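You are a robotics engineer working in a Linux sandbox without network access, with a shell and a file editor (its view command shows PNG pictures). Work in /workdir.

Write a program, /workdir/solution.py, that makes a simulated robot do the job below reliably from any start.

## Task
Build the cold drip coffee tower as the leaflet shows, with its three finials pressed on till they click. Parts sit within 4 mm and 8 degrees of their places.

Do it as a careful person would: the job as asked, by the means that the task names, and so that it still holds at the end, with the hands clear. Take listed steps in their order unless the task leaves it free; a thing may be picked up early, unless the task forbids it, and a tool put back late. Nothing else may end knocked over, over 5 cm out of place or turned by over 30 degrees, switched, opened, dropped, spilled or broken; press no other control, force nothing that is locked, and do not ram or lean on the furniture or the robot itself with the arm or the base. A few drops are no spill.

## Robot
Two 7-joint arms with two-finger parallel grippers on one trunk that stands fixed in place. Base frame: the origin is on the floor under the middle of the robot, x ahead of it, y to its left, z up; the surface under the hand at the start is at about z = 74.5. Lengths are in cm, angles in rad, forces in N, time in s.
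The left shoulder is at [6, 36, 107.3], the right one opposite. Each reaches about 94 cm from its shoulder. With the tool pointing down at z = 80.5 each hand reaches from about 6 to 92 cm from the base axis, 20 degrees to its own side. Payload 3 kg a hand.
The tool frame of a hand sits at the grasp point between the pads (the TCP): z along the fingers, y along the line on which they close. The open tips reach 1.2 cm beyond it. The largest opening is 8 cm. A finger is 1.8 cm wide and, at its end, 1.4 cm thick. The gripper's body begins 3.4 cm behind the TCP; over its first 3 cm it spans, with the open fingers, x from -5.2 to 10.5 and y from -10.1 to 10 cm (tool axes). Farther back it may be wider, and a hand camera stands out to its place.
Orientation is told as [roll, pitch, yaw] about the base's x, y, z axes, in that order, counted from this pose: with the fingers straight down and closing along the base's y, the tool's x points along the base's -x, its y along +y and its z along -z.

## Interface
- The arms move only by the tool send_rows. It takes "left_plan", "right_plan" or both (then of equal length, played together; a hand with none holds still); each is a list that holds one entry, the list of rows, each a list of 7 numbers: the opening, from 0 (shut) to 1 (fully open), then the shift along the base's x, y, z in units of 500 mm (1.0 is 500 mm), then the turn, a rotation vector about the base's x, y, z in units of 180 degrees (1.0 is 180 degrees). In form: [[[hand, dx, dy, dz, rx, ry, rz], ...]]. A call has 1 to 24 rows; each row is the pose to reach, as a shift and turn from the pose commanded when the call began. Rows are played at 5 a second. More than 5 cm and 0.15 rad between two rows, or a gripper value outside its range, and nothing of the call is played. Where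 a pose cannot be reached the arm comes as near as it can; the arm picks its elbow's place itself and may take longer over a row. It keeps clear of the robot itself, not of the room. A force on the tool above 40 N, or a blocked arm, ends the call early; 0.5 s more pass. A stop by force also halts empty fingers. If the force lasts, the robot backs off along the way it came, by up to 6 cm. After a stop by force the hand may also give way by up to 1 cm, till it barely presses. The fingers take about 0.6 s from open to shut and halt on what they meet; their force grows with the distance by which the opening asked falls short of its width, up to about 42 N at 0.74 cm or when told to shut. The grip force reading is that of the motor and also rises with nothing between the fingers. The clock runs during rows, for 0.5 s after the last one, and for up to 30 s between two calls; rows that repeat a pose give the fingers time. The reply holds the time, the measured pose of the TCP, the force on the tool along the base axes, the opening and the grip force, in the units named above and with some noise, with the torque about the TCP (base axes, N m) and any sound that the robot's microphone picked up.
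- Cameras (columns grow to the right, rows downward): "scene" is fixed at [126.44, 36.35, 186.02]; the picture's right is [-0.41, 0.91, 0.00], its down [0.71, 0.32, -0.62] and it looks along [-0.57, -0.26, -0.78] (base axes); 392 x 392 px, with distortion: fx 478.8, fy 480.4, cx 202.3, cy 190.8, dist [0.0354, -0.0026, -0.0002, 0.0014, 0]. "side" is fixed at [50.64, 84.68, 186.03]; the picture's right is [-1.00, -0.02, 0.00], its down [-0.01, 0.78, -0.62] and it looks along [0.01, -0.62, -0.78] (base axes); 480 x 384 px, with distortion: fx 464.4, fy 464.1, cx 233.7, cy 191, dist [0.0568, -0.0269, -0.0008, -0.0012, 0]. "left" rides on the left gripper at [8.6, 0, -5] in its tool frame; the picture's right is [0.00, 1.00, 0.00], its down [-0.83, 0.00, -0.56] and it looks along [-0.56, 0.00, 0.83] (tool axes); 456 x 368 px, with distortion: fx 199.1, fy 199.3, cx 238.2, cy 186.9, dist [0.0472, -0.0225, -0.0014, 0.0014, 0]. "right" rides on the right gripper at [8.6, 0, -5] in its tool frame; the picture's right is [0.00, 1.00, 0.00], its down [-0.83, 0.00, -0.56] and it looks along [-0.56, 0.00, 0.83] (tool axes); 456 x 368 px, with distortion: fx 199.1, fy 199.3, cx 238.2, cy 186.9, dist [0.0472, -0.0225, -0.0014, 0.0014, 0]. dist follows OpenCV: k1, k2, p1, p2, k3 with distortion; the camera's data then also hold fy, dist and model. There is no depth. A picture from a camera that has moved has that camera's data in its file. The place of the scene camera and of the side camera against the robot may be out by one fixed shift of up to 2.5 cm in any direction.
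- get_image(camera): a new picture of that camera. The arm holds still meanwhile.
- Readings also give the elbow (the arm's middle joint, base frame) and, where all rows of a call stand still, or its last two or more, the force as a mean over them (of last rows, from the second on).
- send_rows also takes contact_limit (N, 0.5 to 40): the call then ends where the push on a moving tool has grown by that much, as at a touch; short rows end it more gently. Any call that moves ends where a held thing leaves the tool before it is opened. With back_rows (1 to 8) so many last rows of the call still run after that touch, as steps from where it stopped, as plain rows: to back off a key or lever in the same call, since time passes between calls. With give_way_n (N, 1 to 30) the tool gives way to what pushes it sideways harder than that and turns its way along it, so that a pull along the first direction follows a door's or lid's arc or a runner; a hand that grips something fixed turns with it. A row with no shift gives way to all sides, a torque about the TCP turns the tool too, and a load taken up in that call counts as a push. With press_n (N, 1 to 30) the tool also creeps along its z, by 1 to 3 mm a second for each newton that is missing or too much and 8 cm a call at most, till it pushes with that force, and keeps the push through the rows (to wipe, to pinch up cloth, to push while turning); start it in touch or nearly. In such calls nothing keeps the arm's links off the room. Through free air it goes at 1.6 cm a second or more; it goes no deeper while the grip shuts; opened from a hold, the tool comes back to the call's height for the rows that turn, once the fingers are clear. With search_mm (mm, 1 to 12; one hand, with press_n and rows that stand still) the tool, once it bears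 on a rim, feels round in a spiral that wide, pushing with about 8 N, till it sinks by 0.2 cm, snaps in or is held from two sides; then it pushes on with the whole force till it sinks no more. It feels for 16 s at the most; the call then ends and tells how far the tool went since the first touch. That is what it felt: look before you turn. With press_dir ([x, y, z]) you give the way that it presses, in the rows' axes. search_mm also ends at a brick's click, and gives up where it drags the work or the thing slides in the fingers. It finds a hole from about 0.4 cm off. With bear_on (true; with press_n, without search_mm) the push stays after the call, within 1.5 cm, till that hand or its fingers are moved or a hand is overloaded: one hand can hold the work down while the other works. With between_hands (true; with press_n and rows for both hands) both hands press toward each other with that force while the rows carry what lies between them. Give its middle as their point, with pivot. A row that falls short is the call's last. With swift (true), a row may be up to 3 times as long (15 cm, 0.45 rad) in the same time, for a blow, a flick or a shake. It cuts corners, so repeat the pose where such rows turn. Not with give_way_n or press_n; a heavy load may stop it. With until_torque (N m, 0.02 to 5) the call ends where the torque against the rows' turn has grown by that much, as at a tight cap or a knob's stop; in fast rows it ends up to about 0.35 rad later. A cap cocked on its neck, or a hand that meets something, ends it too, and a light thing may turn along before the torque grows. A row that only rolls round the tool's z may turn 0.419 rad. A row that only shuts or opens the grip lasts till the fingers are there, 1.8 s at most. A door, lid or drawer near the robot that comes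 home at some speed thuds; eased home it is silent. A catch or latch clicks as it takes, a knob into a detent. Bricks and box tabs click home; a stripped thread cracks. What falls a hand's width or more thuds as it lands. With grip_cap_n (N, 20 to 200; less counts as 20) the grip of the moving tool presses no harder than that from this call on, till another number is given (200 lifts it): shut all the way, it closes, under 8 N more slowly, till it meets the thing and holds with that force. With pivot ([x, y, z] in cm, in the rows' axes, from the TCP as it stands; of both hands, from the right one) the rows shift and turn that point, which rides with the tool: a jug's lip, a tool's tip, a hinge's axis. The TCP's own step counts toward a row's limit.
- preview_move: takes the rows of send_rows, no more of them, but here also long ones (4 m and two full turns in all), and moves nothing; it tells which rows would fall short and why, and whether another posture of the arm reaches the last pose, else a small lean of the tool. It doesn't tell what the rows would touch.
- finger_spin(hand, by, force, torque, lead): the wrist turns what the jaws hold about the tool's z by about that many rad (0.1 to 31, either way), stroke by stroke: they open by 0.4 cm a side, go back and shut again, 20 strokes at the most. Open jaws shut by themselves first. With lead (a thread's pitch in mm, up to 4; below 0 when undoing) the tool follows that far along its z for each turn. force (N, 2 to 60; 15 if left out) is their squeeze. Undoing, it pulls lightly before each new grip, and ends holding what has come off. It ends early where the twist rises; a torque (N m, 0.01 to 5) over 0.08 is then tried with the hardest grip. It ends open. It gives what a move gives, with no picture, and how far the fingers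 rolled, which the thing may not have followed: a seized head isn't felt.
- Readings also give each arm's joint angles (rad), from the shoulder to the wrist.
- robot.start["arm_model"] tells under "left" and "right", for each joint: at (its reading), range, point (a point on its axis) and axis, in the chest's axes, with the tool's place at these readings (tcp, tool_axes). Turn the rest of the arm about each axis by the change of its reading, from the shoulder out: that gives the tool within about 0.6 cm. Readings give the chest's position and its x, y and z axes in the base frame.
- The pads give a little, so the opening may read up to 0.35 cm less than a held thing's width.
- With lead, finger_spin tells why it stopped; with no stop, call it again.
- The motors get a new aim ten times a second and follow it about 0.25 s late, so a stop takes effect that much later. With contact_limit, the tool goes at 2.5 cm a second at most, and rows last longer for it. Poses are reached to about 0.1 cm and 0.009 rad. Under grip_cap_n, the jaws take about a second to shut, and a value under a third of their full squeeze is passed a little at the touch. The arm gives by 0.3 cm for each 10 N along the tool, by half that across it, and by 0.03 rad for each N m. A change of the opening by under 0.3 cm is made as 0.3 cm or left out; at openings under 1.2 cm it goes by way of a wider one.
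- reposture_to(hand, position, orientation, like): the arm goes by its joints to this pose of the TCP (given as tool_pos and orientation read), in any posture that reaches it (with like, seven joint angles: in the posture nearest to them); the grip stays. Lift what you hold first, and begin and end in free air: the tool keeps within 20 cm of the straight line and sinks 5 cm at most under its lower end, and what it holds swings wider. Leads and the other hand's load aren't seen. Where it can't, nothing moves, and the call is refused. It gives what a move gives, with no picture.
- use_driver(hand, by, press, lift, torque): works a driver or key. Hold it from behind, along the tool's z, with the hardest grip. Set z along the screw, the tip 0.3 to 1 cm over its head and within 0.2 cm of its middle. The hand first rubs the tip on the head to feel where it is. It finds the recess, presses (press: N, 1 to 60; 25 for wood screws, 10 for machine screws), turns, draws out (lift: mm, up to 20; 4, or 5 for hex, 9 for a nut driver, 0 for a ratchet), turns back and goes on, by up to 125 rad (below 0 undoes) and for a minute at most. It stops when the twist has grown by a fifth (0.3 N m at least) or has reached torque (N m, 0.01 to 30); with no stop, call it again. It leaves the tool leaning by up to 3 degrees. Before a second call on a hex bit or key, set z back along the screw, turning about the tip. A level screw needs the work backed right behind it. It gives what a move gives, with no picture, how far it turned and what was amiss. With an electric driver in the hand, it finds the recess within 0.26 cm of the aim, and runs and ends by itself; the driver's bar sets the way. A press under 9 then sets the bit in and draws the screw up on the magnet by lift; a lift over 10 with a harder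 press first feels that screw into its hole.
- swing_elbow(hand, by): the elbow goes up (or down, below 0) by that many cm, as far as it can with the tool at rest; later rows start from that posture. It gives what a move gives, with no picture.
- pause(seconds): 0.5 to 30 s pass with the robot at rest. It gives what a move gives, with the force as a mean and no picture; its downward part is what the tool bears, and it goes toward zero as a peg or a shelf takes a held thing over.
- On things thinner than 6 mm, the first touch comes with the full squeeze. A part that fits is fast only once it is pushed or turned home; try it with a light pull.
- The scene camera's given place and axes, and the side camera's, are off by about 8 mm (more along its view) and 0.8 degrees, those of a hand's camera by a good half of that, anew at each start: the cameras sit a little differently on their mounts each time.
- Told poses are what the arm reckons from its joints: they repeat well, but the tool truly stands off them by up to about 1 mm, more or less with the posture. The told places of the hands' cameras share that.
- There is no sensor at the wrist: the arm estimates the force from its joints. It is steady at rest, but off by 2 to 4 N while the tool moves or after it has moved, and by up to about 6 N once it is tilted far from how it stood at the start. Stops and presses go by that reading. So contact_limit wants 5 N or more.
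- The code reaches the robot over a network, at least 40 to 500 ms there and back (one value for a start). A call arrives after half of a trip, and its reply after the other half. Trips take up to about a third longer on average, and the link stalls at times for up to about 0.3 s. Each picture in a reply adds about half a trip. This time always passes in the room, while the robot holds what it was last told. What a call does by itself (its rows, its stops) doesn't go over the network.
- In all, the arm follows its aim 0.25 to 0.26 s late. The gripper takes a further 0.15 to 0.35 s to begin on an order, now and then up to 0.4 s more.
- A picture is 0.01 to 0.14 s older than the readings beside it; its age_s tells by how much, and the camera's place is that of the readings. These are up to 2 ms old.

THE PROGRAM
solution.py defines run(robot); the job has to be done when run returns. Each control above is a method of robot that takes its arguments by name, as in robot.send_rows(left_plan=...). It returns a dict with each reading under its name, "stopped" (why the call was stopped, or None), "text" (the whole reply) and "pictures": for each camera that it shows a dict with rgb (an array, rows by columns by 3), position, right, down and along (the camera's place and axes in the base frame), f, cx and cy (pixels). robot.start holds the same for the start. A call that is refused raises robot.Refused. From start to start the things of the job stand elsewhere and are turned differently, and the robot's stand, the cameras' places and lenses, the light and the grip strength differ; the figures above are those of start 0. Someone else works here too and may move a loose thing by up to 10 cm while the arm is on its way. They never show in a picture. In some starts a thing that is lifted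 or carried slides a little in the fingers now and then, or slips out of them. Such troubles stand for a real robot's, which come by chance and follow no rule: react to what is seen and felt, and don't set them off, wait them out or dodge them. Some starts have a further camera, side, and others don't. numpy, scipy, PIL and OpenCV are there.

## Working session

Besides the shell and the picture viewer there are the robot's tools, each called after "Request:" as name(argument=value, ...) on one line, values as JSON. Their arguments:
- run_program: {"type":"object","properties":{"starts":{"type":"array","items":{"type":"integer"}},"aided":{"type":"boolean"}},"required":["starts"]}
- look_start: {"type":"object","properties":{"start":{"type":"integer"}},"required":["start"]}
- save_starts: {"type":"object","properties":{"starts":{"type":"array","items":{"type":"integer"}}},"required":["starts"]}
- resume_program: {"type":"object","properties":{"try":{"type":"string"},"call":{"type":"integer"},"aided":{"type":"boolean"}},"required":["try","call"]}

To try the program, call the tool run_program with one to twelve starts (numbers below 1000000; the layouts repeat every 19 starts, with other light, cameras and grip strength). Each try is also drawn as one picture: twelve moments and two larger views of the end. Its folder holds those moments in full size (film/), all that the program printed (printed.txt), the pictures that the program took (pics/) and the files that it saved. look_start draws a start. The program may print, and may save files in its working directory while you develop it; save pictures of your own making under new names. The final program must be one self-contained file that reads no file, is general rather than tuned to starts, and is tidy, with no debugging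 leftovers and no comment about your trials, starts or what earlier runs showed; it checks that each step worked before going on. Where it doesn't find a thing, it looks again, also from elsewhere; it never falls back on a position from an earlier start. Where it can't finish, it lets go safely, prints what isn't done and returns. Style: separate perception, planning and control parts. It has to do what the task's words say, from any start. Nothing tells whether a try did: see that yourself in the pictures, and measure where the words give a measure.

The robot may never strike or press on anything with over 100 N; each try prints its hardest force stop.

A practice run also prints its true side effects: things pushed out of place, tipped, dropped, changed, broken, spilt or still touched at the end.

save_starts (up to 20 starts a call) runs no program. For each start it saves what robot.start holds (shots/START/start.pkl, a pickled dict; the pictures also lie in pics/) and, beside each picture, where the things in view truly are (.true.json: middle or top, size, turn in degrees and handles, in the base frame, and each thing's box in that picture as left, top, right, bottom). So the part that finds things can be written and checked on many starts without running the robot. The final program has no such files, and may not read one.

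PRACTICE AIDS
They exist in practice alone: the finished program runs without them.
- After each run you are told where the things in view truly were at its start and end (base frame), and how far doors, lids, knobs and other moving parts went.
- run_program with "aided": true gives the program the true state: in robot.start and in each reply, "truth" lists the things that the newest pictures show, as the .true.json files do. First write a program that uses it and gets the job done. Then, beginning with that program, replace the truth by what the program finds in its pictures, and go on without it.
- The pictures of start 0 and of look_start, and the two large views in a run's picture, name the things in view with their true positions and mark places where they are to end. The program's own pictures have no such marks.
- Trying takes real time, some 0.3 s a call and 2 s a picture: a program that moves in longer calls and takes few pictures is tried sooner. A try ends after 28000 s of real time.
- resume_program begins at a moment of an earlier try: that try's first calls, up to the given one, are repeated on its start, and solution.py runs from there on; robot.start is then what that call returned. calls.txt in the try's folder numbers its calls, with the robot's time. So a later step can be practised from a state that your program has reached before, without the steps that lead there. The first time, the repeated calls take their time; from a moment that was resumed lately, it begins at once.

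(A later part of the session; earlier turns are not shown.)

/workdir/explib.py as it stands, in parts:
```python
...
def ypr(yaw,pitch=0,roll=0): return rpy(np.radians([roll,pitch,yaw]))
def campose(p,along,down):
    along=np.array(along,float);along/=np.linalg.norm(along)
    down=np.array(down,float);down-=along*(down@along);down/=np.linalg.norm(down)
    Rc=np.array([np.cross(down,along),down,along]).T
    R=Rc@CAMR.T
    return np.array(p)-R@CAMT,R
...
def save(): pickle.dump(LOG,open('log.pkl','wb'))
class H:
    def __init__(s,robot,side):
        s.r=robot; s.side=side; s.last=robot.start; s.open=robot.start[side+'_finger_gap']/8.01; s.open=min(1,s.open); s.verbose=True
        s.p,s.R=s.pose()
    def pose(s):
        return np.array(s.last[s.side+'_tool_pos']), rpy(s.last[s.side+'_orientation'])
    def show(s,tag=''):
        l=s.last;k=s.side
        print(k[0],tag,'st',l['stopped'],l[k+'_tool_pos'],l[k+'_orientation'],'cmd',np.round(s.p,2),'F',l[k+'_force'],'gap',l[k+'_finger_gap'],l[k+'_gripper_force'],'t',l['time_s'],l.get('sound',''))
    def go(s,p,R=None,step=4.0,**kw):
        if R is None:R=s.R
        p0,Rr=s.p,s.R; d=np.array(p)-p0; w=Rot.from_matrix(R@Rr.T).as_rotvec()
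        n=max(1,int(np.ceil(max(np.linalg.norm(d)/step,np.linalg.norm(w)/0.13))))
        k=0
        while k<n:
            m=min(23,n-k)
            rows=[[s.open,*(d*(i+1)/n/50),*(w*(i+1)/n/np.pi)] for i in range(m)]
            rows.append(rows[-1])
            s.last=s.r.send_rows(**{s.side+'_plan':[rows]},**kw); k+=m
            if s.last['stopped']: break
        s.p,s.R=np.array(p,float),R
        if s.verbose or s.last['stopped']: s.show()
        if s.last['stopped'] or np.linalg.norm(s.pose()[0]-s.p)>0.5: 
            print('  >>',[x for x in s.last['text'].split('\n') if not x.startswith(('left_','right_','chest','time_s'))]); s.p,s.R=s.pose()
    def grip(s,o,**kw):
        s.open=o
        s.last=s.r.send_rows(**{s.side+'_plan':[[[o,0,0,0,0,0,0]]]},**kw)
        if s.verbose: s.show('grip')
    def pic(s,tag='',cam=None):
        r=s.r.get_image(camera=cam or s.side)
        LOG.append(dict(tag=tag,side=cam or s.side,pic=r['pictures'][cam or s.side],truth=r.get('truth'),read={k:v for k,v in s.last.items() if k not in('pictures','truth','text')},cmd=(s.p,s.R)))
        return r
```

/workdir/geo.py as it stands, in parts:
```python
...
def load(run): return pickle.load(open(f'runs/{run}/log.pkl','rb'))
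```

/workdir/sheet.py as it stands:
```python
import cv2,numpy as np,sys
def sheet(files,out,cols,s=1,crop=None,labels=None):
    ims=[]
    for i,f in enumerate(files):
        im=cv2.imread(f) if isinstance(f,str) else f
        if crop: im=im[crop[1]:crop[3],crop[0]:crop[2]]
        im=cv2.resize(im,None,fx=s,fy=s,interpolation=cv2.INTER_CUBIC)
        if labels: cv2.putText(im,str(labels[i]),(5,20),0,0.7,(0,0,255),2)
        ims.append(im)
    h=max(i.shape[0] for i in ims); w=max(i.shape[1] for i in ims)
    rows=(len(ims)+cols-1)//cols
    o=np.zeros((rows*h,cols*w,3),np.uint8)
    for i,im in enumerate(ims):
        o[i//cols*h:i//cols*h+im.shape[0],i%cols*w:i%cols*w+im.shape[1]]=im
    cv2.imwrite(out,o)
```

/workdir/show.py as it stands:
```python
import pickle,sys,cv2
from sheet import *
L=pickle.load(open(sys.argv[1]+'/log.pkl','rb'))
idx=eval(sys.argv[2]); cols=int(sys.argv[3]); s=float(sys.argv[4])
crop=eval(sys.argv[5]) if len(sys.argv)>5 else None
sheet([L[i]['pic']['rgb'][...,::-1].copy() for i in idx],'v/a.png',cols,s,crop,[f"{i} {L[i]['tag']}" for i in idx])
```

View /workdir/v/a.png

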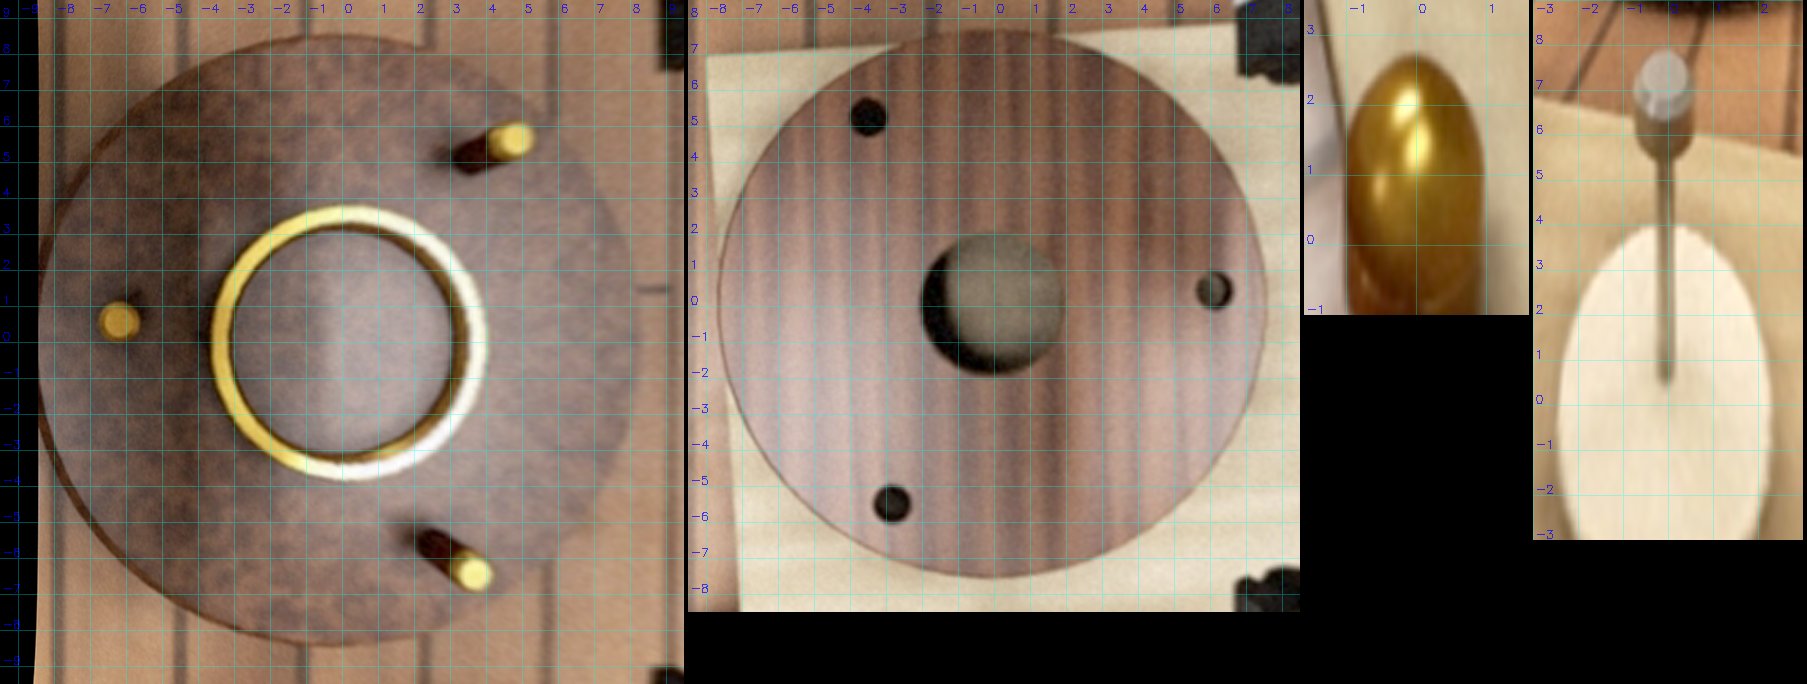

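```bash
cd /workdir; cat >> explib.py <<'E'
def things(r):
    t=r['truth']; T={}
    for x in (t['things'] if isinstance(t,dict) else t): T.setdefault(x['name'],[]).append(x)
    return T
def extra(r): return [x for x in r['text'].split('\n') if not x.startswith(('left_','right_','chest','time_s','left joints','right joints'))]
def press(h,n=8,rows=5,**kw):
    h.last=h.r.send_rows(**{h.side+'_plan':[[[h.open,0,0,0,0,0,0]]*rows]},press_n=n,**kw); h.show('press');print('  >>',extra(h.last)); h.p,h.R=h.pose()
E
cat > solution.py <<'E'
import sys; sys.path.insert(0,'/workdir')
from explib import *
def run(robot):
    T=things(robot.start)
    b=T['drip tower base'][0]; base=np.array(b['centre'][:2]); 
    ang=[np.radians(b['yaw']+90+120*k) for k in range(3)]
    pins=[base+6.2*np.array([np.cos(a),np.sin(a)]) for a in ang]
    L=H(robot,'left');R=H(robot,'right')
    R.go((45,-40,108))
    def truth(name):
        r=L.pic('x',cam='scene'); print('   TRUTH',name,[(t['centre'],t['yaw'],t['tilt']) for t in things(r).get(name,[])])
    c=T['drip carafe'][0]['centre']
    L.go((c[0],c[1],97),ypr(0)); L.go((c[0],c[1],82.0)); L.pic('pre'); L.grip(0.3,grip_cap_n=30); L.go((c[0],c[1],92)); L.pic('carafe held')
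    L.go((*base,92)); L.go((*base,85)); L.pic('carafe over'); L.go((*base,82.5),contact_limit=8); L.pic('carafe in'); L.grip(1); L.go((*base,100)); truth('drip carafe')
    for k,t in enumerate(sorted(T['short tower post'],key=lambda t:t['centre'][1])):
        c=t['centre']; L.open=0.5
        L.go((c[0],c[1],100),ypr(0)); L.go((c[0],c[1],85.2)); L.pic('pre'); L.grip(0,grip_cap_n=200); L.go((c[0],c[1],100)); L.pic('post held')
        p=pins[k]+[0,[0,0.15,0.3][k]]
        L.go((*p,100)); L.go((*p,88.4)); L.pic('post over'); L.go((*p,86.0),contact_limit=6); 
        if L.pose()[0][2]>87: press(L,12,search_mm=5)
        L.pic('post in'); L.grip(0.5); L.go((*L.p[:2],100)); truth('short tower post')
    d=max(T['tower deck'],key=lambda t:t['centre'][1]); c=np.array(d['centre'][:2]); 
    # grip between holes: closing axis at deck yaw (holes at yaw+90+120k)
    g=d['yaw']+90+60+120*np.arange(-3,3); g=g[np.argmin(abs(g-90))]
    dy=(b['yaw']-d['yaw']+60)%120-60
    u=lambda a:np.array([np.cos(np.radians(a)),np.sin(np.radians(a))])
    print('deck',g,dy)
    L.open=0.9; p=c+4.8*u(g)
    L.go((*p,100),ypr(g-90)); L.go((*p,77.3),contact_limit=10); L.pic('pre'); L.grip(0); L.go((*p,100)); L.pic('deck held'); truth('tower deck')
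    p=base+4.8*u(g+dy)
    L.go((*p,100),ypr(g+dy-90)); L.go((*p,90.5)); L.pic('deck over');L.go((*p,86.8),contact_limit=6)
    if L.pose()[0][2]>87.6: press(L,12,search_mm=5)
    L.pic('deck in'); L.grip(0.9); L.go((*L.p[:2],100)); truth('tower deck'); truth('short tower post')
    save()
E
```

```text
(no output)
```

Request:
run_program(starts=[17], aided=true)

```text
start 17: the program ran to its end; ended at 131 s after 75 calls; force stops 0; side effects: none; picture: runs/006_start17/film.png
truly, at the start (base frame, cm): drip tower base middle [57.5, 4.5, 76.3], turned -126.0 degrees; drip carafe middle [63.7, 23.3, 79.3], turned -58.0 degrees; short tower post middle [73.6, 32.6, 81.8], turned -90.0 degrees; long tower post middle [73.0, -13.0, 82.4], turned -90.0 degrees; short tower post middle [73.6, 28.1, 81.8], turned -90.0 degrees; long tower post middle [73.0, -17.5, 82.4], turned -90.0 degrees; short tower post middle [73.5, 23.6, 81.8], turned -90.0 degrees; long tower post middle [73.0, -22.0, 82.4], turned -90.0 degrees; tower deck middle [57.1, 39.9, 77.1], turned -90.0 degrees; tower deck middle [56.5, -29.2, 77.1], turned -90.0 degrees; grounds glass middle [82.2, 49.2, 77.3], turned 119.0 degrees; filter stone middle [51.8, 24.4, 79.1], turned 92.0 degrees; water flask middle [76.7, -36.9, 80.4], turned 159.0 degrees; flask lid middle [64.5, -15.5, 77.0], turned -90.0 degrees; finial middle [58.2, -18.1, 76.5], turned -40.0 degrees; finial middle [52.9, -10.9, 76.5], turned 119.0 degrees
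truly, at the end (base frame, cm): drip tower base middle [57.5, 4.5, 76.3], turned -126.0 degrees; drip carafe middle [57.4, 4.6, 80.5], turned -67.0 degrees; short tower post middle [51.8, 1.9, 83.1], turned -94.0 degrees; long tower post middle [73.0, -13.0, 82.4], turned -90.0 degrees; short tower post middle [58.1, 10.7, 83.1], turned -94.0 degrees; long tower post middle [73.0, -17.5, 82.4], turned -90.0 degrees; short tower post middle [62.5, 0.9, 83.0], turned -96.0 degrees; long tower post middle [73.0, -22.0, 82.4], turned -90.0 degrees; tower deck middle [57.5, 4.5, 87.6], turned -126.0 degrees; tower deck middle [56.5, -29.2, 77.1], turned -90.0 degrees; grounds glass middle [82.2, 49.2, 77.3], turned 119.0 degrees; filter stone middle [51.8, 24.4, 79.1], turned 92.0 degrees; water flask middle [76.7, -36.9, 80.4], turned 159.0 degrees; flask lid middle [64.5, -15.5, 77.0], turned -90.0 degrees; finial middle [58.2, -18.1, 76.5], turned -40.0 degrees; finial middle [52.9, -10.9, 76.5], turned 119.0 degrees
39, -1.52]', 'stopped in row 5 (left hand): it sank and bears again, or is held from two sides; the commanded pose is now the measured one']
l grip st None [51.94, 1.91, 86.4] [-0.012, -0.01, 0.0] cmd [51.94  1.9  86.4 ] F [-1.2, 1.7, -0.7] gap 4.02 0.1 t 79.8 
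l  st None [51.91, 1.88, 99.99] [-0.012, -0.01, 0.0] cmd [ 51.94   1.9  100.  ] F [-1.4, 0.7, -0.9] gap 4.02 0.0 t 81.6 
   TRUTH short tower post [([51.9, 1.9, 83.0], -90.0, 0), ([58.1, 10.7, 83.0], -90.0, 0), ([62.6, 0.9, 83.0], -90.0, 0)]
deck 60.0 -36.0
l  st None [59.54, 44.03, 99.97] [-0.002, 0.0, -0.524] cmd [ 59.5   44.06 100.  ] F [-0.7, 0.5, -0.6] gap 7.22 0.0 t 85.3 
l  st None [59.51, 44.08, 77.3] [-0.002, 0.0, -0.524] cmd [59.5  44.06 77.3 ] F [-0.9, 0.1, -1.0] gap 7.22 0.0 t 95.3 
l grip st None [59.52, 44.08, 77.3] [0.0, 0.0, -0.524] cmd [59.5  44.06 77.3 ] F [-0.8, 0.3, -0.9] gap 5.73 45.3 t 97.7 
l  st None [59.47, 44.02, 99.99] [0.0, 0.0, -0.524] cmd [ 59.5   44.06 100.  ] F [-0.6, 0.4, -0.7] gap 5.73 44.7 t 99.8 
   TRUTH tower deck [([57.0, 39.9, 99.7], -90.0, 0), ([56.5, -29.2, 77.1], -90.0, 0)]
l  st None [61.9, 6.45, 100.01] [-0.003, 0.0, -1.152] cmd [ 61.89   6.45 100.  ] F [-1.9, -0.3, -4.3] gap 5.73 45.7 t 103.8 
l  st None [61.91, 6.44, 90.5] [-0.003, 0.0, -1.15] cmd [61.89  6.45 90.5 ] F [0.7, 2.0, -2.4] gap 5.73 45.6 t 105.4 
l  st stopped in row 1 (left hand): the force on the tool changed by as much as was asked; the commanded pose now lies on the row's line, as far along as the tool got [61.95, 6.46, 87.79] [-0.003, 0.0, -1.15] cmd [61.89  6.45 86.8 ] F [-1.2, 1.5, 0.0] gap 5.73 46.1 t 108.2 
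  >> ["left joints allow a turn about the tool's z of: [3.491, -3.316]", "stopped in row 1 (left hand): the force on the tool changed by as much as was asked; the commanded pose now lies on the row's line, as far along as the tool got"]
l press st None [62.48, 6.16, 87.87] [-0.003, -0.002, -1.152] cmd [61.95  6.46 87.79] F [-2.9, 1.7, 6.2] gap 5.73 45.7 t 125.5 
  >> ['the left tool went since the first touch: [0.46, -0.27, 0.08]']
l grip st None [62.45, 6.15, 87.87] [-0.001, 0.0, -1.152] cmd [62.48  6.16 87.87] F [-1.5, 0.7, -1.4] gap 7.25 0.1 t 127.8 
l  st None [62.43, 6.14, 99.61] [-0.001, -0.002, -1.152] cmd [ 62.48   6.16 100.  ] F [0.6, 0.1, -1.0] gap 7.25 0.0 t 129.6 
   TRUTH tower deck [([57.5, 4.5, 87.6], -126.0, 0), ([56.5, -29.2, 77.1], -90.0, 0)]
   TRUTH short tower post [([51.8, 1.9, 83.1], -94.0, 0), ([58.1, 10.7, 83.1], -94.0, 0), ([62.5, 0.9, 83.0], -96.0, 0)]
```

```bash
cd /workdir; head -50 runs/006_start17/printed.txt | cut -c1-330 | sed 's/the commanded pose now lies on the row.s line, as far along as the tool got//g; s/left joints allow a turn about the tool.s z of//'; python3 -c "
from geo import *
L=load('006_start17');print([(i,l['tag']) for i,l in enumerate(L)])
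from explib import things
print(things(L[-1])['tower deck'],things(L[-1])['short tower post'])"
```

```text
r  st None [44.98, -39.94, 107.95] [0.001, 0.0, 0.0] cmd [ 45. -40. 108.] F [-1.1, -0.8, -0.8] gap 8.0 0.0 t 2.0 
l  st None [63.71, 23.36, 96.97] [0.0, 0.0, -0.002] cmd [63.7 23.3 97. ] F [-0.8, 0.2, -0.7] gap 8.0 0.1 t 4.0 
l  st None [63.64, 23.36, 81.99] [0.0, 0.0, -0.002] cmd [63.7 23.3 82. ] F [-2.0, 0.9, -0.4] gap 8.0 0.1 t 5.8 
l grip st None [63.79, 23.33, 82.46] [0.0, -0.008, 0.001] cmd [63.7 23.3 82. ] F [-2.3, 1.0, 9.6] gap 4.72 26.2 t 8.9 
l  st None [63.65, 23.32, 91.98] [0.0, 0.0, 0.002] cmd [63.7 23.3 92. ] F [-0.2, 0.2, -1.2] gap 4.1 25.2 t 10.4 
l  st None [57.46, 4.48, 91.98] [0.0, 0.0, 0.002] cmd [57.5  4.5 92. ] F [0.2, -0.3, -2.1] gap 4.1 25.2 t 12.9 
l  st None [57.52, 4.47, 85.05] [0.0, -0.002, 0.002] cmd [57.5  4.5 85. ] F [-0.8, -0.1, 1.0] gap 4.1 25.8 t 14.3 
l  st stopped in row 1 (left hand): the force on the tool changed by as much as was asked;  [57.5, 4.46, 85.04] [0.002, 0.0, 0.002] cmd [57.5  4.5 82.5] F [-0.8, 0.8, 0.2] gap 4.1 24.8 t 15.9 
  >> [": [4.712, -2.094]", "stopped in row 1 (left hand): the force on the tool changed by as much as was asked; "]
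l grip st None [57.51, 4.45, 85.04] [0.002, 0.0, 0.002] cmd [57.5   4.46 85.04] F [-0.4, 0.2, -0.3] gap 8.0 0.2 t 17.8 
l  st None [57.47, 4.52, 100.03] [0.002, -0.002, 0.002] cmd [ 57.5   4.5 100. ] F [0.9, 0.3, -1.5] gap 8.0 0.0 t 19.5 
   TRUTH drip carafe [([57.4, 4.6, 80.5], -67.0, 0)]
l  st None [73.45, 23.67, 99.99] [-0.004, 0.001, -0.002] cmd [ 73.5  23.6 100. ] F [-1.0, 1.5, -1.1] gap 4.02 0.2 t 22.4 
l  st None [73.48, 23.62, 85.16] [-0.004, 0.001, -0.002] cmd [73.5 23.6 85.2] F [-1.9, 1.1, -1.7] gap 4.02 0.0 t 24.1 
l grip st None [73.48, 23.61, 85.19] [-0.004, 0.0, -0.002] cmd [73.5 23.6 85.2] F [-1.8, 1.2, -1.8] gap 1.99 46.2 t 26.0 
l  st None [73.43, 23.65, 100.0] [-0.004, 0.0, -0.002] cmd [ 73.5  23.6 100. ] F [-2.0, 0.5, -1.9] gap 1.99 47.0 t 27.8 
l  st None [62.47, 0.91, 99.98] [-0.005, 0.001, -0.002] cmd [ 62.52   0.86 100.  ] F [-0.6, -0.3, -2.4] gap 1.99 46.1 t 30.6 
l  st None [62.51, 0.92, 88.36] [-0.004, 0.0, -0.002] cmd [62.52  0.86 88.4 ] F [-0.7, 1.0, -2.3] gap 1.99 45.7 t 32.2 
l  st stopped in row 2 (left hand): the force on the tool changed by as much as was asked;  [62.51, 0.88, 86.41] [-0.004, 0.001, -0.002] cmd [62.52  0.86 86.  ] F [-1.2, 1.1, -1.3] gap 1.99 46.4 t 34.7 
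  >> [": [4.712, -1.92]", "stopped in row 2 (left hand): the force on the tool changed by as much as was asked; "]
l grip st None [62.51, 0.88, 86.41] [-0.004, 0.001, -0.002] cmd [62.51  0.88 86.41] F [-0.9, 1.1, -1.3] gap 4.02 0.0 t 36.5 
l  st None [62.46, 0.89, 99.97] [-0.004, 0.0, -0.002] cmd [ 62.51   0.88 100.  ] F [0.8, 1.1, 0.7] gap 4.02 0.0 t 38.3 
   TRUTH short tower post [([73.6, 32.6, 81.8], -90.0, 0), ([73.5, 28.1, 81.8], -90.0, 0), ([62.6, 0.9, 83.0], -90.0, 0)]
l  st None [73.62, 28.14, 99.99] [-0.005, 0.001, -0.002] cmd [ 73.6  28.1 100. ] F [0.7, 0.4, -1.6] gap 4.02 0.0 t 41.3 
l  st None [73.55, 28.12, 85.13] [0.002, 0.002, -0.002] cmd [73.6 28.1 85.2] F [-0.6, -0.3, -1.4] gap 4.02 0.1 t 43.1 
l grip st None [73.56, 28.12, 85.16] [0.002, 0.0, -0.002] cmd [73.6 28.1 85.2] F [-0.5, -0.4, -1.3] gap 1.99 45.9 t 44.9 
l  st None [73.6, 28.11, 100.05] [0.002, 0.002, -0.002] cmd [ 73.6  28.1 100. ] F [0.5, 0.8, -1.1] gap 1.99 45.9 t 46.7 
l  st None [58.18, 10.8, 100.0] [0.002, 0.002, -0.002] cmd [ 58.15  10.82 100.  ] F [-0.9, 0.4, -1.5] gap 1.99 46.0 t 49.3 
l  st None [58.16, 10.82, 88.39] [0.002, 0.0, -0.002] cmd [58.15 10.82 88.4 ] F [-0.8, -0.8, -1.9] gap 1.99 46.0 t 50.9 
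l  st stopped in row 2 (left hand): the force on the tool changed by as much as was asked;  [58.17, 10.75, 86.4] [-0.007, 0.0, -0.002] cmd [58.15 10.82 86.  ] F [-0.9, -0.1, -1.9] gap 1.99 45.6 t 53.3 
  >> [": [4.712, -2.269]", "stopped in row 2 (left hand): the force on the tool changed by as much as was asked; "]
l grip st None [58.17, 10.74, 86.41] [-0.007, 0.0, -0.002] cmd [58.17 10.75 86.4 ] F [-0.7, 0.1, -1.9] gap 4.02 0.0 t 55.1 
l  st None [58.13, 10.8, 100.04] [-0.007, 0.0, -0.002] cmd [ 58.17  10.75 100.  ] F [-1.3, -0.2, -1.1] gap 4.02 0.0 t 57.0 
   TRUTH short tower post [([73.5, 32.6, 81.8], -90.0, 0), ([58.1, 10.7, 83.0], -90.0, 0), ([62.6, 0.9, 83.0], -90.0, 0)]
l  st None [73.56, 32.61, 100.0] [0.004, 0.0, -0.004] cmd [ 73.6  32.6 100. ] F [-0.5, 0.1, -0.8] gap 4.02 0.0 t 59.9 
l  st None [73.58, 32.59, 85.15] [0.004, 0.0, -0.004] cmd [73.6 32.6 85.2] F [-1.7, -0.3, -1.4] gap 4.02 0.0 t 61.7 
l grip st None [73.58, 32.59, 85.18] [0.004, 0.0, -0.004] cmd [73.6 32.6 85.2] F [-1.7, -0.1, -1.2] gap 1.99 45.9 t 63.5 
l  st None [73.53, 32.58, 100.04] [0.004, 0.0, -0.004] cmd [ 73.6  32.6 100. ] F [-0.8, -0.6, -2.4] gap 1.99 46.1 t 65.3 
l  st None [51.8, 2.29, 99.98] [-0.002, 0.003, -0.002] cmd [ 51.84   2.28 100.  ] F [-0.1, 0.2, -1.0] gap 1.99 45.4 t 68.7 
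l  st None [51.88, 2.27, 88.36] [-0.002, 0.002, 0.0] cmd [51.84  2.28 88.4 ] F [-0.9, 0.4, -2.1] gap 1.99 45.6 t 70.3 
l  st stopped in row 1 (left hand): the force on the tool changed by as much as was asked;  [51.86, 2.29, 87.89] [0.0, 0.003, 0.0] cmd [51.84  2.28 86.  ] F [-0.6, 0.2, -1.1] gap 1.99 45.7 t 72.2 
  >> [": [4.887, -2.094]", "stopped in row 1 (left hand): the force on the tool changed by as much as was asked; "]
l press st stopped in row 5 (left hand): it sank and bears again, or is held from two sides; the commanded pose is now the measured one [51.94, 1.9, 86.4] [-0.012, -0.01, 0.0] cmd [51.86  2.29 87.89] F [-1.4, 2.6, 0.4] gap 1.99 45.7 t 78.0 
  >> ['the left tool went since the first touch: [0.06, -0.39, -1.52]', 'stopped in row 5 (left hand): it sank and bears again, or is held from two sides; the commanded pose is now the measured one']
l grip st None [51.94, 1.91, 86.4] [-0.012, -0.01, 0.0] cmd [51.94  1.9  86.4 ] F [-1.2, 1.7, -0.7] gap 4.02 0.1 t 79.8 
l  st None [51.91, 1.88, 99.99] [-0.012, -0.01, 0.0] cmd [ 51.94   1.9  100.  ] F [-1.4, 0.7, -0.9] gap 4.02 0.0 t 81.6 
   TRUTH short tower post [([51.9, 1.9, 83.0], -90.0, 0), ([58.1, 10.7, 83.0], -90.0, 0), ([62.6, 0.9, 83.0], -90.0, 0)]
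deck 60.0 -36.0
l  st None [59.54, 44.03, 99.97] [-0.002, 0.0, -0.524] cmd [ 59.5   44.06 100.  ] F [-0.7, 0.5, -0.6] gap 7.22 0.0 t 85.3 
l  st None [59.51, 44.08, 77.3] [-0.002, 0.0, -0.524] cmd [59.5  44.06 77.3 ] F [-0.9, 0.1, -1.0] gap 7.22 0.0 t 95.3 
[(0, 'pre'), (1, 'carafe held'), (2, 'carafe over'), (3, 'carafe in'), (4, 'x'), (5, 'pre'), (6, 'post held'), (7, 'post over'), (8, 'post in'), (9, 'x'), (10, 'pre'), (11, 'post held'), (12, 'post over'), (13, 'post in'), (14, 'x'), (15, 'pre'), (16, 'post held'), (17, 'post over'), (18, 'post in'), (19, 'x'), (20, 'pre'), (21, 'deck held'), (22, 'x'), (23, 'deck over'), (24, 'deck in'), (25, 'x'), (26, 'x')]
[{'name': 'tower deck', 'centre': [57.5, 4.5, 87.6], 'size': [15.4, 15.4, 0.8], 'yaw': -126.0, 'tilt': 0, 'foot_top_z': [87.2, 88.0]}, {'name': 'tower deck', 'centre': [56.5, -29.2, 77.1], 'size': [15.4, 15.4, 0.8], 'yaw': -90.0, 'tilt': 0, 'foot_top_z': [76.7, 77.5]}] [{'name': 'short tower post', 'centre': [51.8, 1.9, 83.1], 'size': [2.0, 2.0, 12.7], 'yaw': -94.0, 'tilt': 0, 'foot_top_z': [76.7, 89.4]}, {'name': 'short tower post', 'centre': [58.1, 10.7, 83.1], 'size': [2.0, 2.0, 12.7], 'yaw': -94.0, 'tilt': 0, 'foot_top_z': [76.7, 89.4]}, {'name': 'short tower post', 'centre': [62.5, 0.9, 83.0], 'size': [2.0, 2.0, 12.7], 'yaw': -96.0, 'tilt': 0, 'foot_top_z': [76.7, 89.4]}]
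```

```bash
cd /workdir; python3 show.py runs/006_start17 "[1,2,5,6,7,8,20,21,23,24]" 5 1.1 "(60,0,400,368)"
```

```text
(no output)
```

View /workdir/v/a.png

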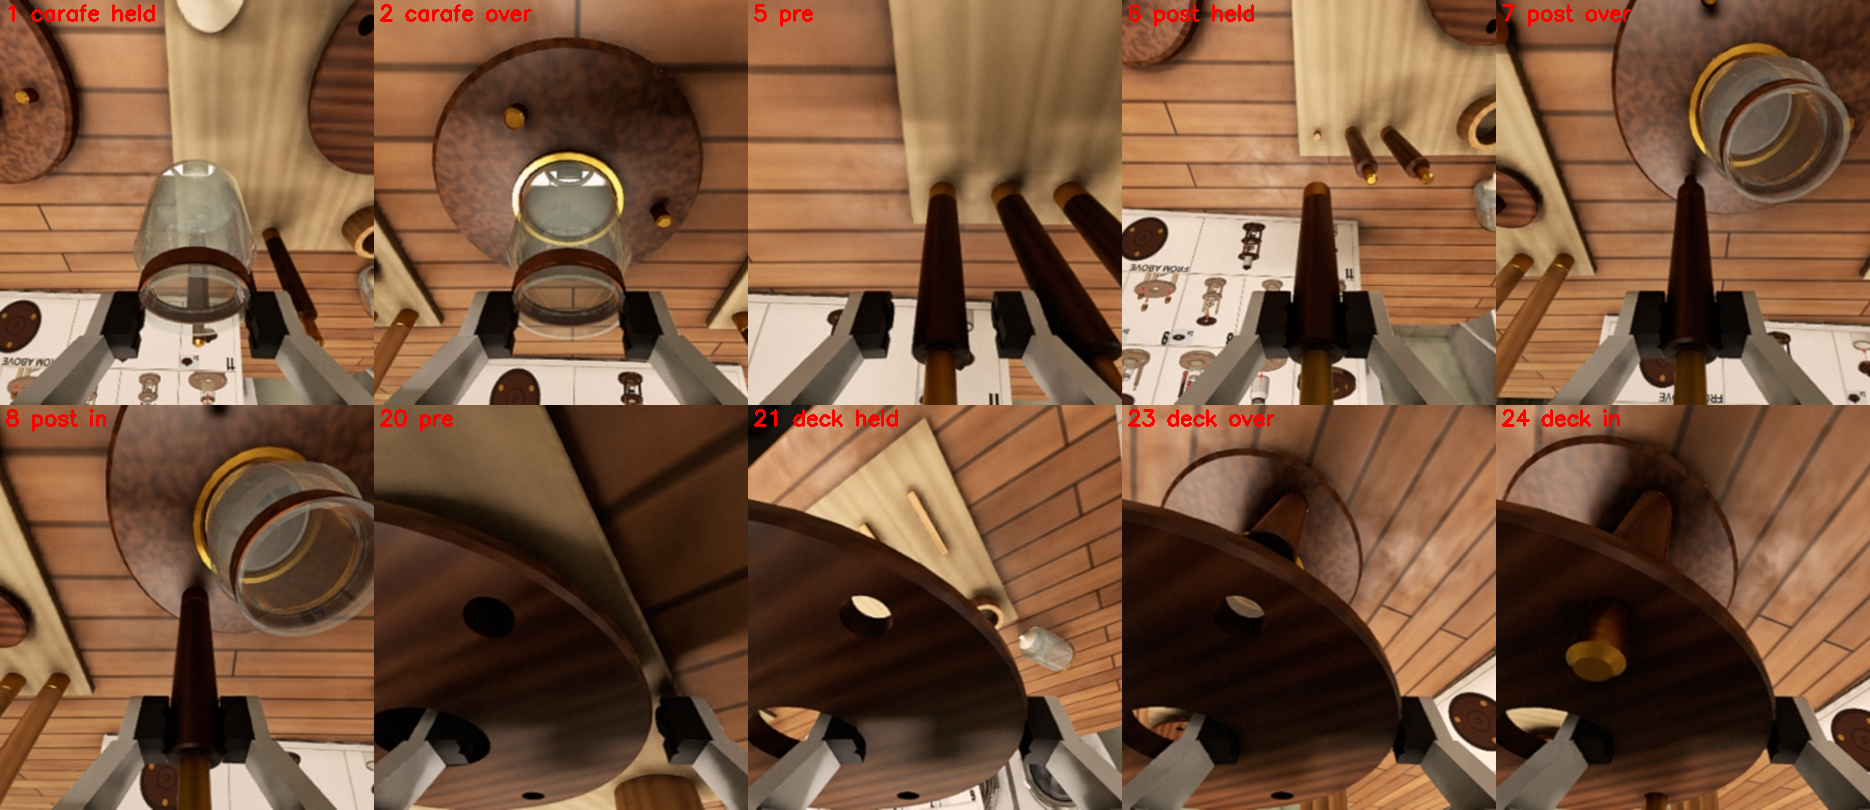

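```bash
cd /workdir; python3 - <<'E'
import re
s=open('explib.py').read()
s=s.replace("print(k[0],tag,'st',l['stopped'],","print(k[0],tag,'st',(l['stopped'] or '-')[:75],").replace("print('  >>',[x for x in s.last['text'].split('\\n') if not x.startswith(('left_','right_','chest','time_s'))]);","print('  >>',[x for x in extra(s.last) if not x.startswith('stopped')]);")
s=s.replace("s.verbose=True","s.verbose=False")
open('explib.py','w').write(s)
E
cat > solution.py <<'E'
import sys; sys.path.insert(0,'/workdir')
from explib import *
def run(robot):
    T=things(robot.start)
    b=T['drip tower base'][0]; base=np.array(b['centre'][:2]); 
    ang=[np.radians(b['yaw']+90+120*k) for k in range(3)]
    pins=[base+6.2*np.array([np.cos(a),np.sin(a)]) for a in ang]
    L=H(robot,'left');R=H(robot,'right')
    R.go((45,-40,108))
    u=lambda a:np.array([np.cos(np.radians(a)),np.sin(np.radians(a))])
    def truth(name):
        r=L.pic('x',cam='scene'); print('   TRUTH',name,[(t['centre'],t['yaw'],t['tilt']) for t in things(r).get(name,[])])
    def move(h,name,c,zg,op,dst,zd,over,hi,yaw=0,yaw2=0,cap=200,rel=True):
        print('==',name);h.open=op
        h.go((*h.p[:2],max(hi,h.p[2])));h.go((c[0],c[1],hi),ypr(yaw)); h.go((c[0],c[1],zg)); h.pic(name+' pre'); h.grip(0,grip_cap_n=cap);h.show('grip'); h.go((c[0],c[1],hi)); h.pic(name+' held')
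        h.go((*dst,hi),ypr(yaw2)); h.go((*dst,zd+over)); h.pic(name+' over'); h.go((*dst,zd-0.8),contact_limit=6); print('want',zd)
        if h.p[2]>zd+0.6 and ('post' in name or 'deck' in name): press(h,12,search_mm=5)
        h.pic(name+' in')
        if rel: h.grip(op); h.go((*h.p[:2],hi)); truth(name)
    move(L,'drip carafe',T['drip carafe'][0]['centre'],80.1,1,base,81.3,2.5,97)
    for k,t in enumerate(sorted(T['short tower post'],key=lambda t:t['centre'][1])):
        move(L,'short tower post',t['centre'],85.4,0.5,pins[k],86.6,2.2,101)
    def deck(h,d,z,hi):
        c=np.array(d['centre'][:2]); g=d['yaw']+90+60+120*np.arange(-3,3); g=g[np.argmin(abs(g-90))]
        dy=(b['yaw']-d['yaw']+60)%120-60
        move(h,'tower deck',c+4.8*u(g),77.3,0.9,base+4.8*u(g+dy),z,3,hi,g-90,g+dy-90)
    deck(L,max(T['tower deck'],key=lambda t:t['centre'][1]),87.8,100)
    move(L,'grounds glass',T['grounds glass'][0]['centre'],83.0,1,base,92.7,4,103)
    move(L,'filter stone',T['filter stone'][0]['centre'],82.0,0.5,base,94.9,7,106)
    L.go((45,40,110),ypr(0))
    for k,t in enumerate(sorted(T['long tower post'],key=lambda t:-t['centre'][1])):
        move(R,'long tower post',t['centre'],87.0,0.5,pins[k],99.5,2.2,114)
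    deck(R,min(T['tower deck'],key=lambda t:t['centre'][1]),100.8,110)
    for k,t in enumerate(T['finial'][:2]):
        move(R,'finial',t['centre'],76.85,0.45,pins[k],102.35,1.6,108,rel=False)
        if k==0:
            press(R,28,rows=10); R.pic('pressed'); R.grip(0.45); R.go((*R.p[:2],108)); truth('finial')
        else:
            R.grip(0.45); R.go((*R.p[:2],108)); truth('finial'); R.grip(0); R.go((*R.p[:2],102),contact_limit=6); press(R,28,rows=10); R.go((*R.p[:2],108)); truth('finial')
    move(R,'water flask',T['water flask'][0]['centre'],84.8,1,base,107,5,116)
    move(R,'flask lid',T['flask lid'][0]['centre'],78.1,0.5,base,110.7,2,116)
    R.go((45,-30,116))
    for y,z in((-20,84),(-20,95),(-20,106)):
        p,Rm=campose((base[0]-12,base[1]-17,z+8),(12,17,-8),(0,0,1)); R.go(p,Rm); R.pic('tower')
    R.go((45,-30,112),ypr(0)); L.go((50,25,115),ypr(0))
    for dy in (0,90):
        L.go((50,30,112),ypr(dy));
        for z in (108,122):
            p,Rm=campose((42,-8,z),(8,38,4 if z<110 else -3),(0,0,1)); R.go(p,Rm); R.pic('hand')
    print(robot.preview_move(right_plan=[[[1,0.2,0,0,0,0,0],[1,1.5,0,0,0,0,0.2],[1,0,0,0,0,0,0.9]]]))
    save()
E
```

```text
(no output)
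```

Request:
run_program(starts=[4], aided=true)

```text
start 4: the program ran to its end; ended at 367 s after 254 calls; force stops 0; side effects: dt brewer is still touched; picture: runs/007_start4/film.png
truly, at the start (base frame, cm): drip tower base middle [57.9, 5.8, 76.3], turned 63.0 degrees; drip carafe middle [62.7, 26.0, 79.3], turned -112.0 degrees; short tower post middle [71.2, 32.4, 81.8], turned -89.0 degrees; long tower post middle [72.1, -13.3, 82.4], turned -89.0 degrees; short tower post middle [71.3, 27.9, 81.8], turned -89.0 degrees; long tower post middle [72.2, -17.8, 82.4], turned -89.0 degrees; short tower post middle [71.4, 23.4, 81.8], turned -89.0 degrees; long tower post middle [72.3, -22.3, 82.4], turned -89.0 degrees; tower deck middle [54.5, 39.2, 77.1], turned -89.0 degrees; tower deck middle [56.0, -29.9, 77.1], turned -89.0 degrees; grounds glass middle [69.4, 43.3, 80.1], turned -89.0 degrees; filter stone middle [50.9, 25.4, 79.1], turned -89.0 degrees; water flask middle [77.5, -29.6, 80.4], turned 100.0 degrees; flask lid middle [64.0, -12.2, 77.0], turned -132.0 degrees; finial middle [57.9, -19.1, 76.5], turned 99.0 degrees; finial middle [56.4, -15.3, 76.5], turned -3.0 degrees
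truly, at the end (base frame, cm): drip tower base middle [57.9, 5.8, 76.3], turned 63.0 degrees; drip carafe middle [63.3, 26.2, 79.3], turned -113.0 degrees; short tower post middle [63.1, 9.2, 83.0], turned -88.0 degrees; long tower post middle [52.4, 8.6, 94.9], turned -88.0 degrees; short tower post middle [58.3, -0.4, 83.0], turned -89.0 degrees; long tower post middle [58.3, -0.4, 94.9], turned -89.0 degrees; short tower post middle [52.4, 8.6, 83.0], turned -88.0 degrees; long tower post middle [63.1, 9.2, 94.9], turned -89.0 degrees; tower deck middle [58.0, 5.8, 87.6], turned -57.0 degrees; tower deck middle [57.9, 5.9, 100.6], turned -57.0 degrees; grounds glass middle [50.0, 30.2, 106.5], turned 1.0 degrees; filter stone middle [50.0, 30.1, 108.7], turned 6.0 degrees; water flask middle [57.9, 5.9, 102.9], turned 100.0 degrees; flask lid middle [57.9, 6.0, 109.5], turned -132.0 degrees; finial middle [52.4, 8.7, 102.2], turned 104.0 degrees; finial middle [58.3, -0.4, 102.1], turned -2.0 degrees
th the tool turned by [0.454, -0.262, 0.0] rad about the base axes)', 'right hand would fall short': 'row 2, 3 (row 2: the arm is stretched; short by 41.9 cm and 0.401 rad; no clear posture reaches the last pose from here; it does with the tool turned by [0.454, -0.262, 0.0] rad about the base axes)', 'truth': [{'name': 'drip tower base', 'centre': [57.9, 5.8, 76.3], 'size': [17.6, 17.6, 3.7], 'yaw': 63.0, 'tilt': 0, 'foot_top_z': [74.5, 78.2]}, {'name': 'drip carafe', 'centre': [63.3, 26.2, 79.3], 'size': [6.0, 6.0, 7.6], 'yaw': -113.0, 'tilt': 0, 'foot_top_z': [75.5, 83.1]}, {'name': 'short tower post', 'centre': [63.1, 9.2, 83.0], 'size': [2.0, 2.0, 12.7], 'yaw': -88.0, 'tilt': 0, 'foot_top_z': [76.7, 89.4]}, {'name': 'long tower post', 'centre': [52.4, 8.6, 94.9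], 'size': [2.0, 2.0, 13.9], 'yaw': -88.0, 'tilt': 0, 'foot_top_z': [88.0, 101.9]}, {'name': 'short tower post', 'centre': [58.3, -0.4, 83.0], 'size': [2.0, 2.0, 12.7], 'yaw': -89.0, 'tilt': 0, 'foot_top_z': [76.7, 89.4]}, {'name': 'long tower post', 'centre': [58.3, -0.4, 94.9], 'size': [2.0, 2.0, 13.9], 'yaw': -89.0, 'tilt': 0, 'foot_top_z': [88.0, 101.9]}, {'name': 'short tower post', 'centre': [52.4, 8.6, 83.0], 'size': [2.0, 2.0, 12.7], 'yaw': -88.0, 'tilt': 0, 'foot_top_z': [76.7, 89.4]}, {'name': 'long tower post', 'centre': [63.1, 9.2, 94.9], 'size': [2.0, 2.0, 13.9], 'yaw': -89.0, 'tilt': 0, 'foot_top_z': [88.0, 101.9]}, {'name': 'tower deck', 'centre': [58.0, 5.8, 87.6], 'size': [15.4, 15.4, 0.8], 'yaw': -57.0, 'tilt': 0, 'foot_top_z': [87.2, 88.0]}, {'name': 'tower deck', 'centre': [57.9, 5.9, 100.6], 'size': [15.4, 15.4, 0.8], 'yaw': -57.0, 'tilt': 0, 'foot_top_z': [100.2, 101.0]}, {'name': 'grounds glass', 'centre': [50.0, 30.2, 106.5], 'size': [5.6, 5.6, 8.8], 'yaw': 1.0, 'tilt': 0, 'foot_top_z': [102.1, 110.9]}, {'name': 'filter stone', 'centre': [50.0, 30.1, 108.7], 'size': [4.7, 4.7, 7.2], 'yaw': 6.0, 'tilt': 0, 'foot_top_z': [105.1, 112.3]}, {'name': 'water flask', 'centre': [57.9, 5.9, 102.9], 'size': [6.0, 6.0, 11.8], 'yaw': 100.0, 'tilt': 0, 'foot_top_z': [97.0, 108.8]}, {'name': 'flask lid', 'centre': [57.9, 6.0, 109.5], 'size': [6.2, 6.2, 3.0], 'yaw': -132.0, 'tilt': 0, 'foot_top_z': [108.0, 111.0]}, {'name': 'finial', 'centre': [52.4, 8.7, 102.2], 'size': [2.0, 2.0, 2.1], 'yaw': 104.0, 'tilt': 0, 'foot_top_z': [101.1, 103.2]}, {'name': 'finial', 'centre': [58.3, -0.4, 102.1], 'size': [2.0, 2.0, 2.1], 'yaw': -2.0, 'tilt': 0, 'foot_top_z': [101.0, 103.1]}], 'pictures': {}}
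```

```bash
cd /workdir; cut -c1-260 runs/007_start4/printed.txt | sed 's/stopped in row//; s/the force on the tool changed by as much as was a//' | grep -v '>> \[\]' | head -75
```

```text
== drip carafe
l grip st - [62.69, 26.02, 80.08] [0.0, 0.0, 0.0] cmd [62.7 26.  80.1] F [-0.7, -0.1, 0.6] gap 5.91 38.5 t 8.6 
l  st  5 (left hand): the held thing left the tool; the commanded p [62.7, 26.03, 93.99] [0.0, 0.0, 0.0] cmd [62.7 26.  97. ] F [-0.9, 1.7, 1.6] gap 0.0 27.7 t 10.5 
want 81.3
   TRUTH drip carafe [([63.3, 26.2, 79.3], -113.0, 0)]
== short tower post
l grip st - [71.42, 23.43, 85.37] [-0.002, 0.0, 0.0] cmd [71.4 23.4 85.4] F [-0.9, -0.3, 1.1] gap 2.0 37.9 t 29.2 
l  st  1 (left hand): the force on the tool changed by as much as w [52.41, 8.57, 86.58] [-0.002, 0.0, -0.002] cmd [52.38  8.61 85.8 ] F [-1.7, -0.4, 0.6] gap 2.0 38.3 t 37.7 
want 86.6
   TRUTH short tower post [([71.2, 32.4, 81.8], -89.0, 0), ([71.3, 27.9, 81.8], -89.0, 0), ([52.4, 8.6, 83.0], -88.0, 0)]
== short tower post
l grip st - [71.33, 27.95, 85.45] [-0.002, 0.0, 0.0] cmd [71.3 27.9 85.4] F [-1.4, -1.5, 2.3] gap 1.92 37.9 t 48.6 
l  st  1 (left hand): the force on the tool changed by as much as w [58.23, -0.37, 86.65] [-0.002, 0.0, 0.0] cmd [58.22 -0.39 85.8 ] F [0.2, 0.9, 0.5] gap 1.92 37.7 t 57.3 
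want 86.6
   TRUTH short tower post [([71.2, 32.4, 81.8], -88.0, 0), ([58.3, -0.4, 83.0], -89.0, 0), ([52.4, 8.6, 83.0], -88.0, 0)]
== short tower post
l grip st - [71.18, 32.42, 85.43] [0.004, -0.003, -0.002] cmd [71.2 32.4 85.4] F [-1.2, 1.4, -0.1] gap 1.94 38.4 t 68.3 
l  st  2 (left hand): the force on the tool changed by as much as w [63.07, 9.16, 86.64] [0.004, -0.005, -0.002] cmd [63.1   9.18 85.8 ] F [0.4, 1.0, 1.5] gap 1.92 37.9 t 76.8 
want 86.6
   TRUTH short tower post [([63.1, 9.2, 83.0], -88.0, 0), ([58.3, -0.4, 83.0], -89.0, 0), ([52.4, 8.6, 83.0], -88.0, 0)]
== tower deck
l grip st - [56.78, 43.43, 77.32] [-0.003, -0.002, -0.506] cmd [56.83 43.4  77.3 ] F [-0.7, 0.6, -0.3] gap 5.75 38.0 t 89.6 
l  st  2 (left hand): the force on the tool changed by as much as w [57.68, 10.6, 87.79] [-0.003, -0.003, 0.054] cmd [57.65 10.59 87.  ] F [0.0, 2.2, 0.8] gap 5.75 37.7 t 99.0 
want 87.8
   TRUTH tower deck [([57.9, 5.8, 87.6], -57.0, 0), ([56.0, -29.9, 77.1], -89.0, 0)]
== grounds glass
l grip st - [69.4, 43.31, 83.02] [0.0, -0.002, -0.004] cmd [69.4 43.3 83. ] F [-0.2, 1.0, -1.1] gap 5.59 37.1 t 111.2 
l  st  2 (left hand): the force on the tool changed by as much as w [57.93, 5.75, 92.69] [0.0, -0.002, -0.004] cmd [57.9  5.8 91.9] F [-1.5, 0.1, -0.2] gap 5.59 38.2 t 121.0 
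want 92.7
   TRUTH grounds glass [([58.0, 5.7, 89.8], -89.0, 0)]
== filter stone
l grip st - [50.87, 25.4, 82.01] [0.002, 0.003, 0.003] cmd [50.9 25.4 82. ] F [-1.7, 0.9, -0.3] gap 1.32 38.2 t 131.6 
l  st  2 (left hand): the force on the tool changed by as much as w [57.84, 5.77, 94.96] [0.002, 0.003, 0.001] cmd [57.9  5.8 94.1] F [-1.1, 2.7, -1.1] gap 1.27 37.6 t 141.8 
want 94.9
   TRUTH filter stone [([57.9, 5.9, 103.0], -84.0, 0)]
== long tower post
r grip st - [72.09, -13.22, 87.0] [-0.002, 0.002, 0.0] cmd [ 72.1 -13.3  87. ] F [-0.9, 1.1, 0.0] gap 2.0 38.5 t 161.3 
r  st  2 (right hand): the force on the tool changed by as much as  [52.39, 8.7, 99.51] [-0.002, 0.002, 0.0] cmd [52.38  8.61 98.7 ] F [-0.9, 0.5, 2.1] gap 2.0 37.5 t 170.7 
want 99.5
   TRUTH long tower post [([52.4, 8.6, 94.9], -88.0, 0), ([72.2, -17.8, 82.4], -89.0, 0), ([72.3, -22.3, 82.4], -89.0, 0)]
== long tower post
r grip st - [72.19, -17.81, 86.95] [-0.002, 0.002, 0.0] cmd [ 72.2 -17.8  87. ] F [-1.1, -0.9, 0.4] gap 2.0 37.9 t 182.4 
r  st  2 (right hand): the force on the tool changed by as much as  [58.27, -0.36, 99.43] [-0.002, 0.002, 0.0] cmd [58.22 -0.39 98.7 ] F [-0.8, 0.9, 2.1] gap 2.0 38.0 t 191.3 
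want 99.5
   TRUTH long tower post [([52.4, 8.6, 94.9], -88.0, 0), ([58.3, -0.3, 95.0], -89.0, 0), ([72.3, -22.3, 82.4], -89.0, 0)]
== long tower post
r grip st - [72.35, -22.3, 87.0] [-0.002, 0.002, 0.0] cmd [ 72.3 -22.3  87. ] F [-0.9, 1.2, 1.3] gap 2.0 37.8 t 202.8 
r  st  1 (right hand): the force on the tool changed by as much as  [63.13, 9.18, 99.51] [-0.003, 0.002, 0.0] cmd [63.1   9.18 98.7 ] F [-0.5, -0.2, 2.2] gap 2.0 37.6 t 212.3 
want 99.5
   TRUTH long tower post [([52.4, 8.6, 95.0], -88.0, 0), ([58.3, -0.4, 94.9], -89.0, 0), ([63.1, 9.2, 94.9], -89.0, 0)]
== tower deck
r grip st - [58.31, -25.67, 77.3] [0.004, -0.002, -0.508] cmd [ 58.33 -25.7   77.3 ] F [-0.2, 1.1, 1.1] gap 5.75 37.7 t 225.8 
r  st  2 (right hand): the force on the tool changed by as much as  [57.74, 10.67, 100.76] [0.004, -0.003, 0.052] cmd [ 57.65  10.59 100.  ] F [-1.0, 0.8, 1.4] gap 5.75 37.9 t 236.1 
want 100.8
   TRUTH tower deck [([58.0, 5.8, 87.6], -57.0, 0), ([57.9, 5.9, 100.6], -57.0, 0)]
== finial
r grip st - [57.83, -19.15, 76.82] [-0.002, 0.0, -0.003] cmd [ 57.9  -19.1   76.85] F [-1.8, 0.1, 0.3] gap 1.89 37.7 t 248.8 
r  st  1 (right hand): the force on the tool changed by as much as  [52.32, 8.59, 102.45] [-0.004, 0.0, -0.003] cmd [ 52.38   8.61 101.55] F [-2.0, 0.8, 4.1] gap 1.89 38.3 t 257.6 
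want 102.35
r press st - [52.48, 8.66, 102.18] [0.003, -0.011, -0.003] cmd [ 52.32   8.59 102.45] F [-2.3, -0.7, 27.0] gap 1.86 37.9 t 260.7 
   TRUTH finial [([52.4, 8.7, 102.2], 104.0, 0), ([56.2, -15.1, 76.5], -2.0, 0)]
== finial
r grip st - [56.37, -15.31, 76.87] [-0.005, -0.001, 0.0] cmd [ 56.4  -15.3   76.85] F [0.3, 0.4, 1.4] gap 1.92 38.0 t 272.7 
r  st  1 (right hand): the force on the tool changed by as much as  [58.27, -0.36, 102.49] [-0.004, -0.001, 0.002] cmd [ 58.22  -0.39 101.55] F [-0.5, -1.1, 2.6] gap 1.92 38.2 t 280.9 
want 102.35
   TRUTH finial [([52.4, 8.6, 102.2], 104.0, 0), ([58.2, -0.3, 102.2], -3.0, 0)]
r  st  2 (right hand): the force on the tool changed by as much as  [58.28, -0.34, 104.41] [-0.004, -0.001, 0.002] cmd [ 58.27  -0.36 102.  ] F [-0.2, -0.1, 1.9] gap 0.0 29.6 t 288.2 
r press st - [58.4, -0.35, 104.27] [0.0, -0.014, 0.002] cmd [ 58.28  -0.34 104.41] F [-0.9, -0.5, 28.8] gap 0.0 29.5 t 290.9 
  >> ['heard: snap']
   TRUTH finial [([52.4, 8.7, 102.2], 104.0, 0), ([58.3, -0.4, 102.1], -2.0, 0)]
== water flask
r grip st - [77.51, -29.61, 84.85] [-0.002, -0.002, 0.003] cmd [ 77.5 -29.6  84.8] F [0.2, 1.1, 1.2] gap 5.91 37.8 t 301.6 
r  st  2 (right hand): the force on the tool changed by as much as  [57.96, 5.82, 107.35] [0.003, -0.003, 0.002] cmd [ 57.9   5.8 106.2] F [-1.0, 0.2, 1.4] gap 5.91 38.2 t 312.2 
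want 107
   TRUTH water flask [([57.9, 5.9, 102.9], 100.0, 0)]
```

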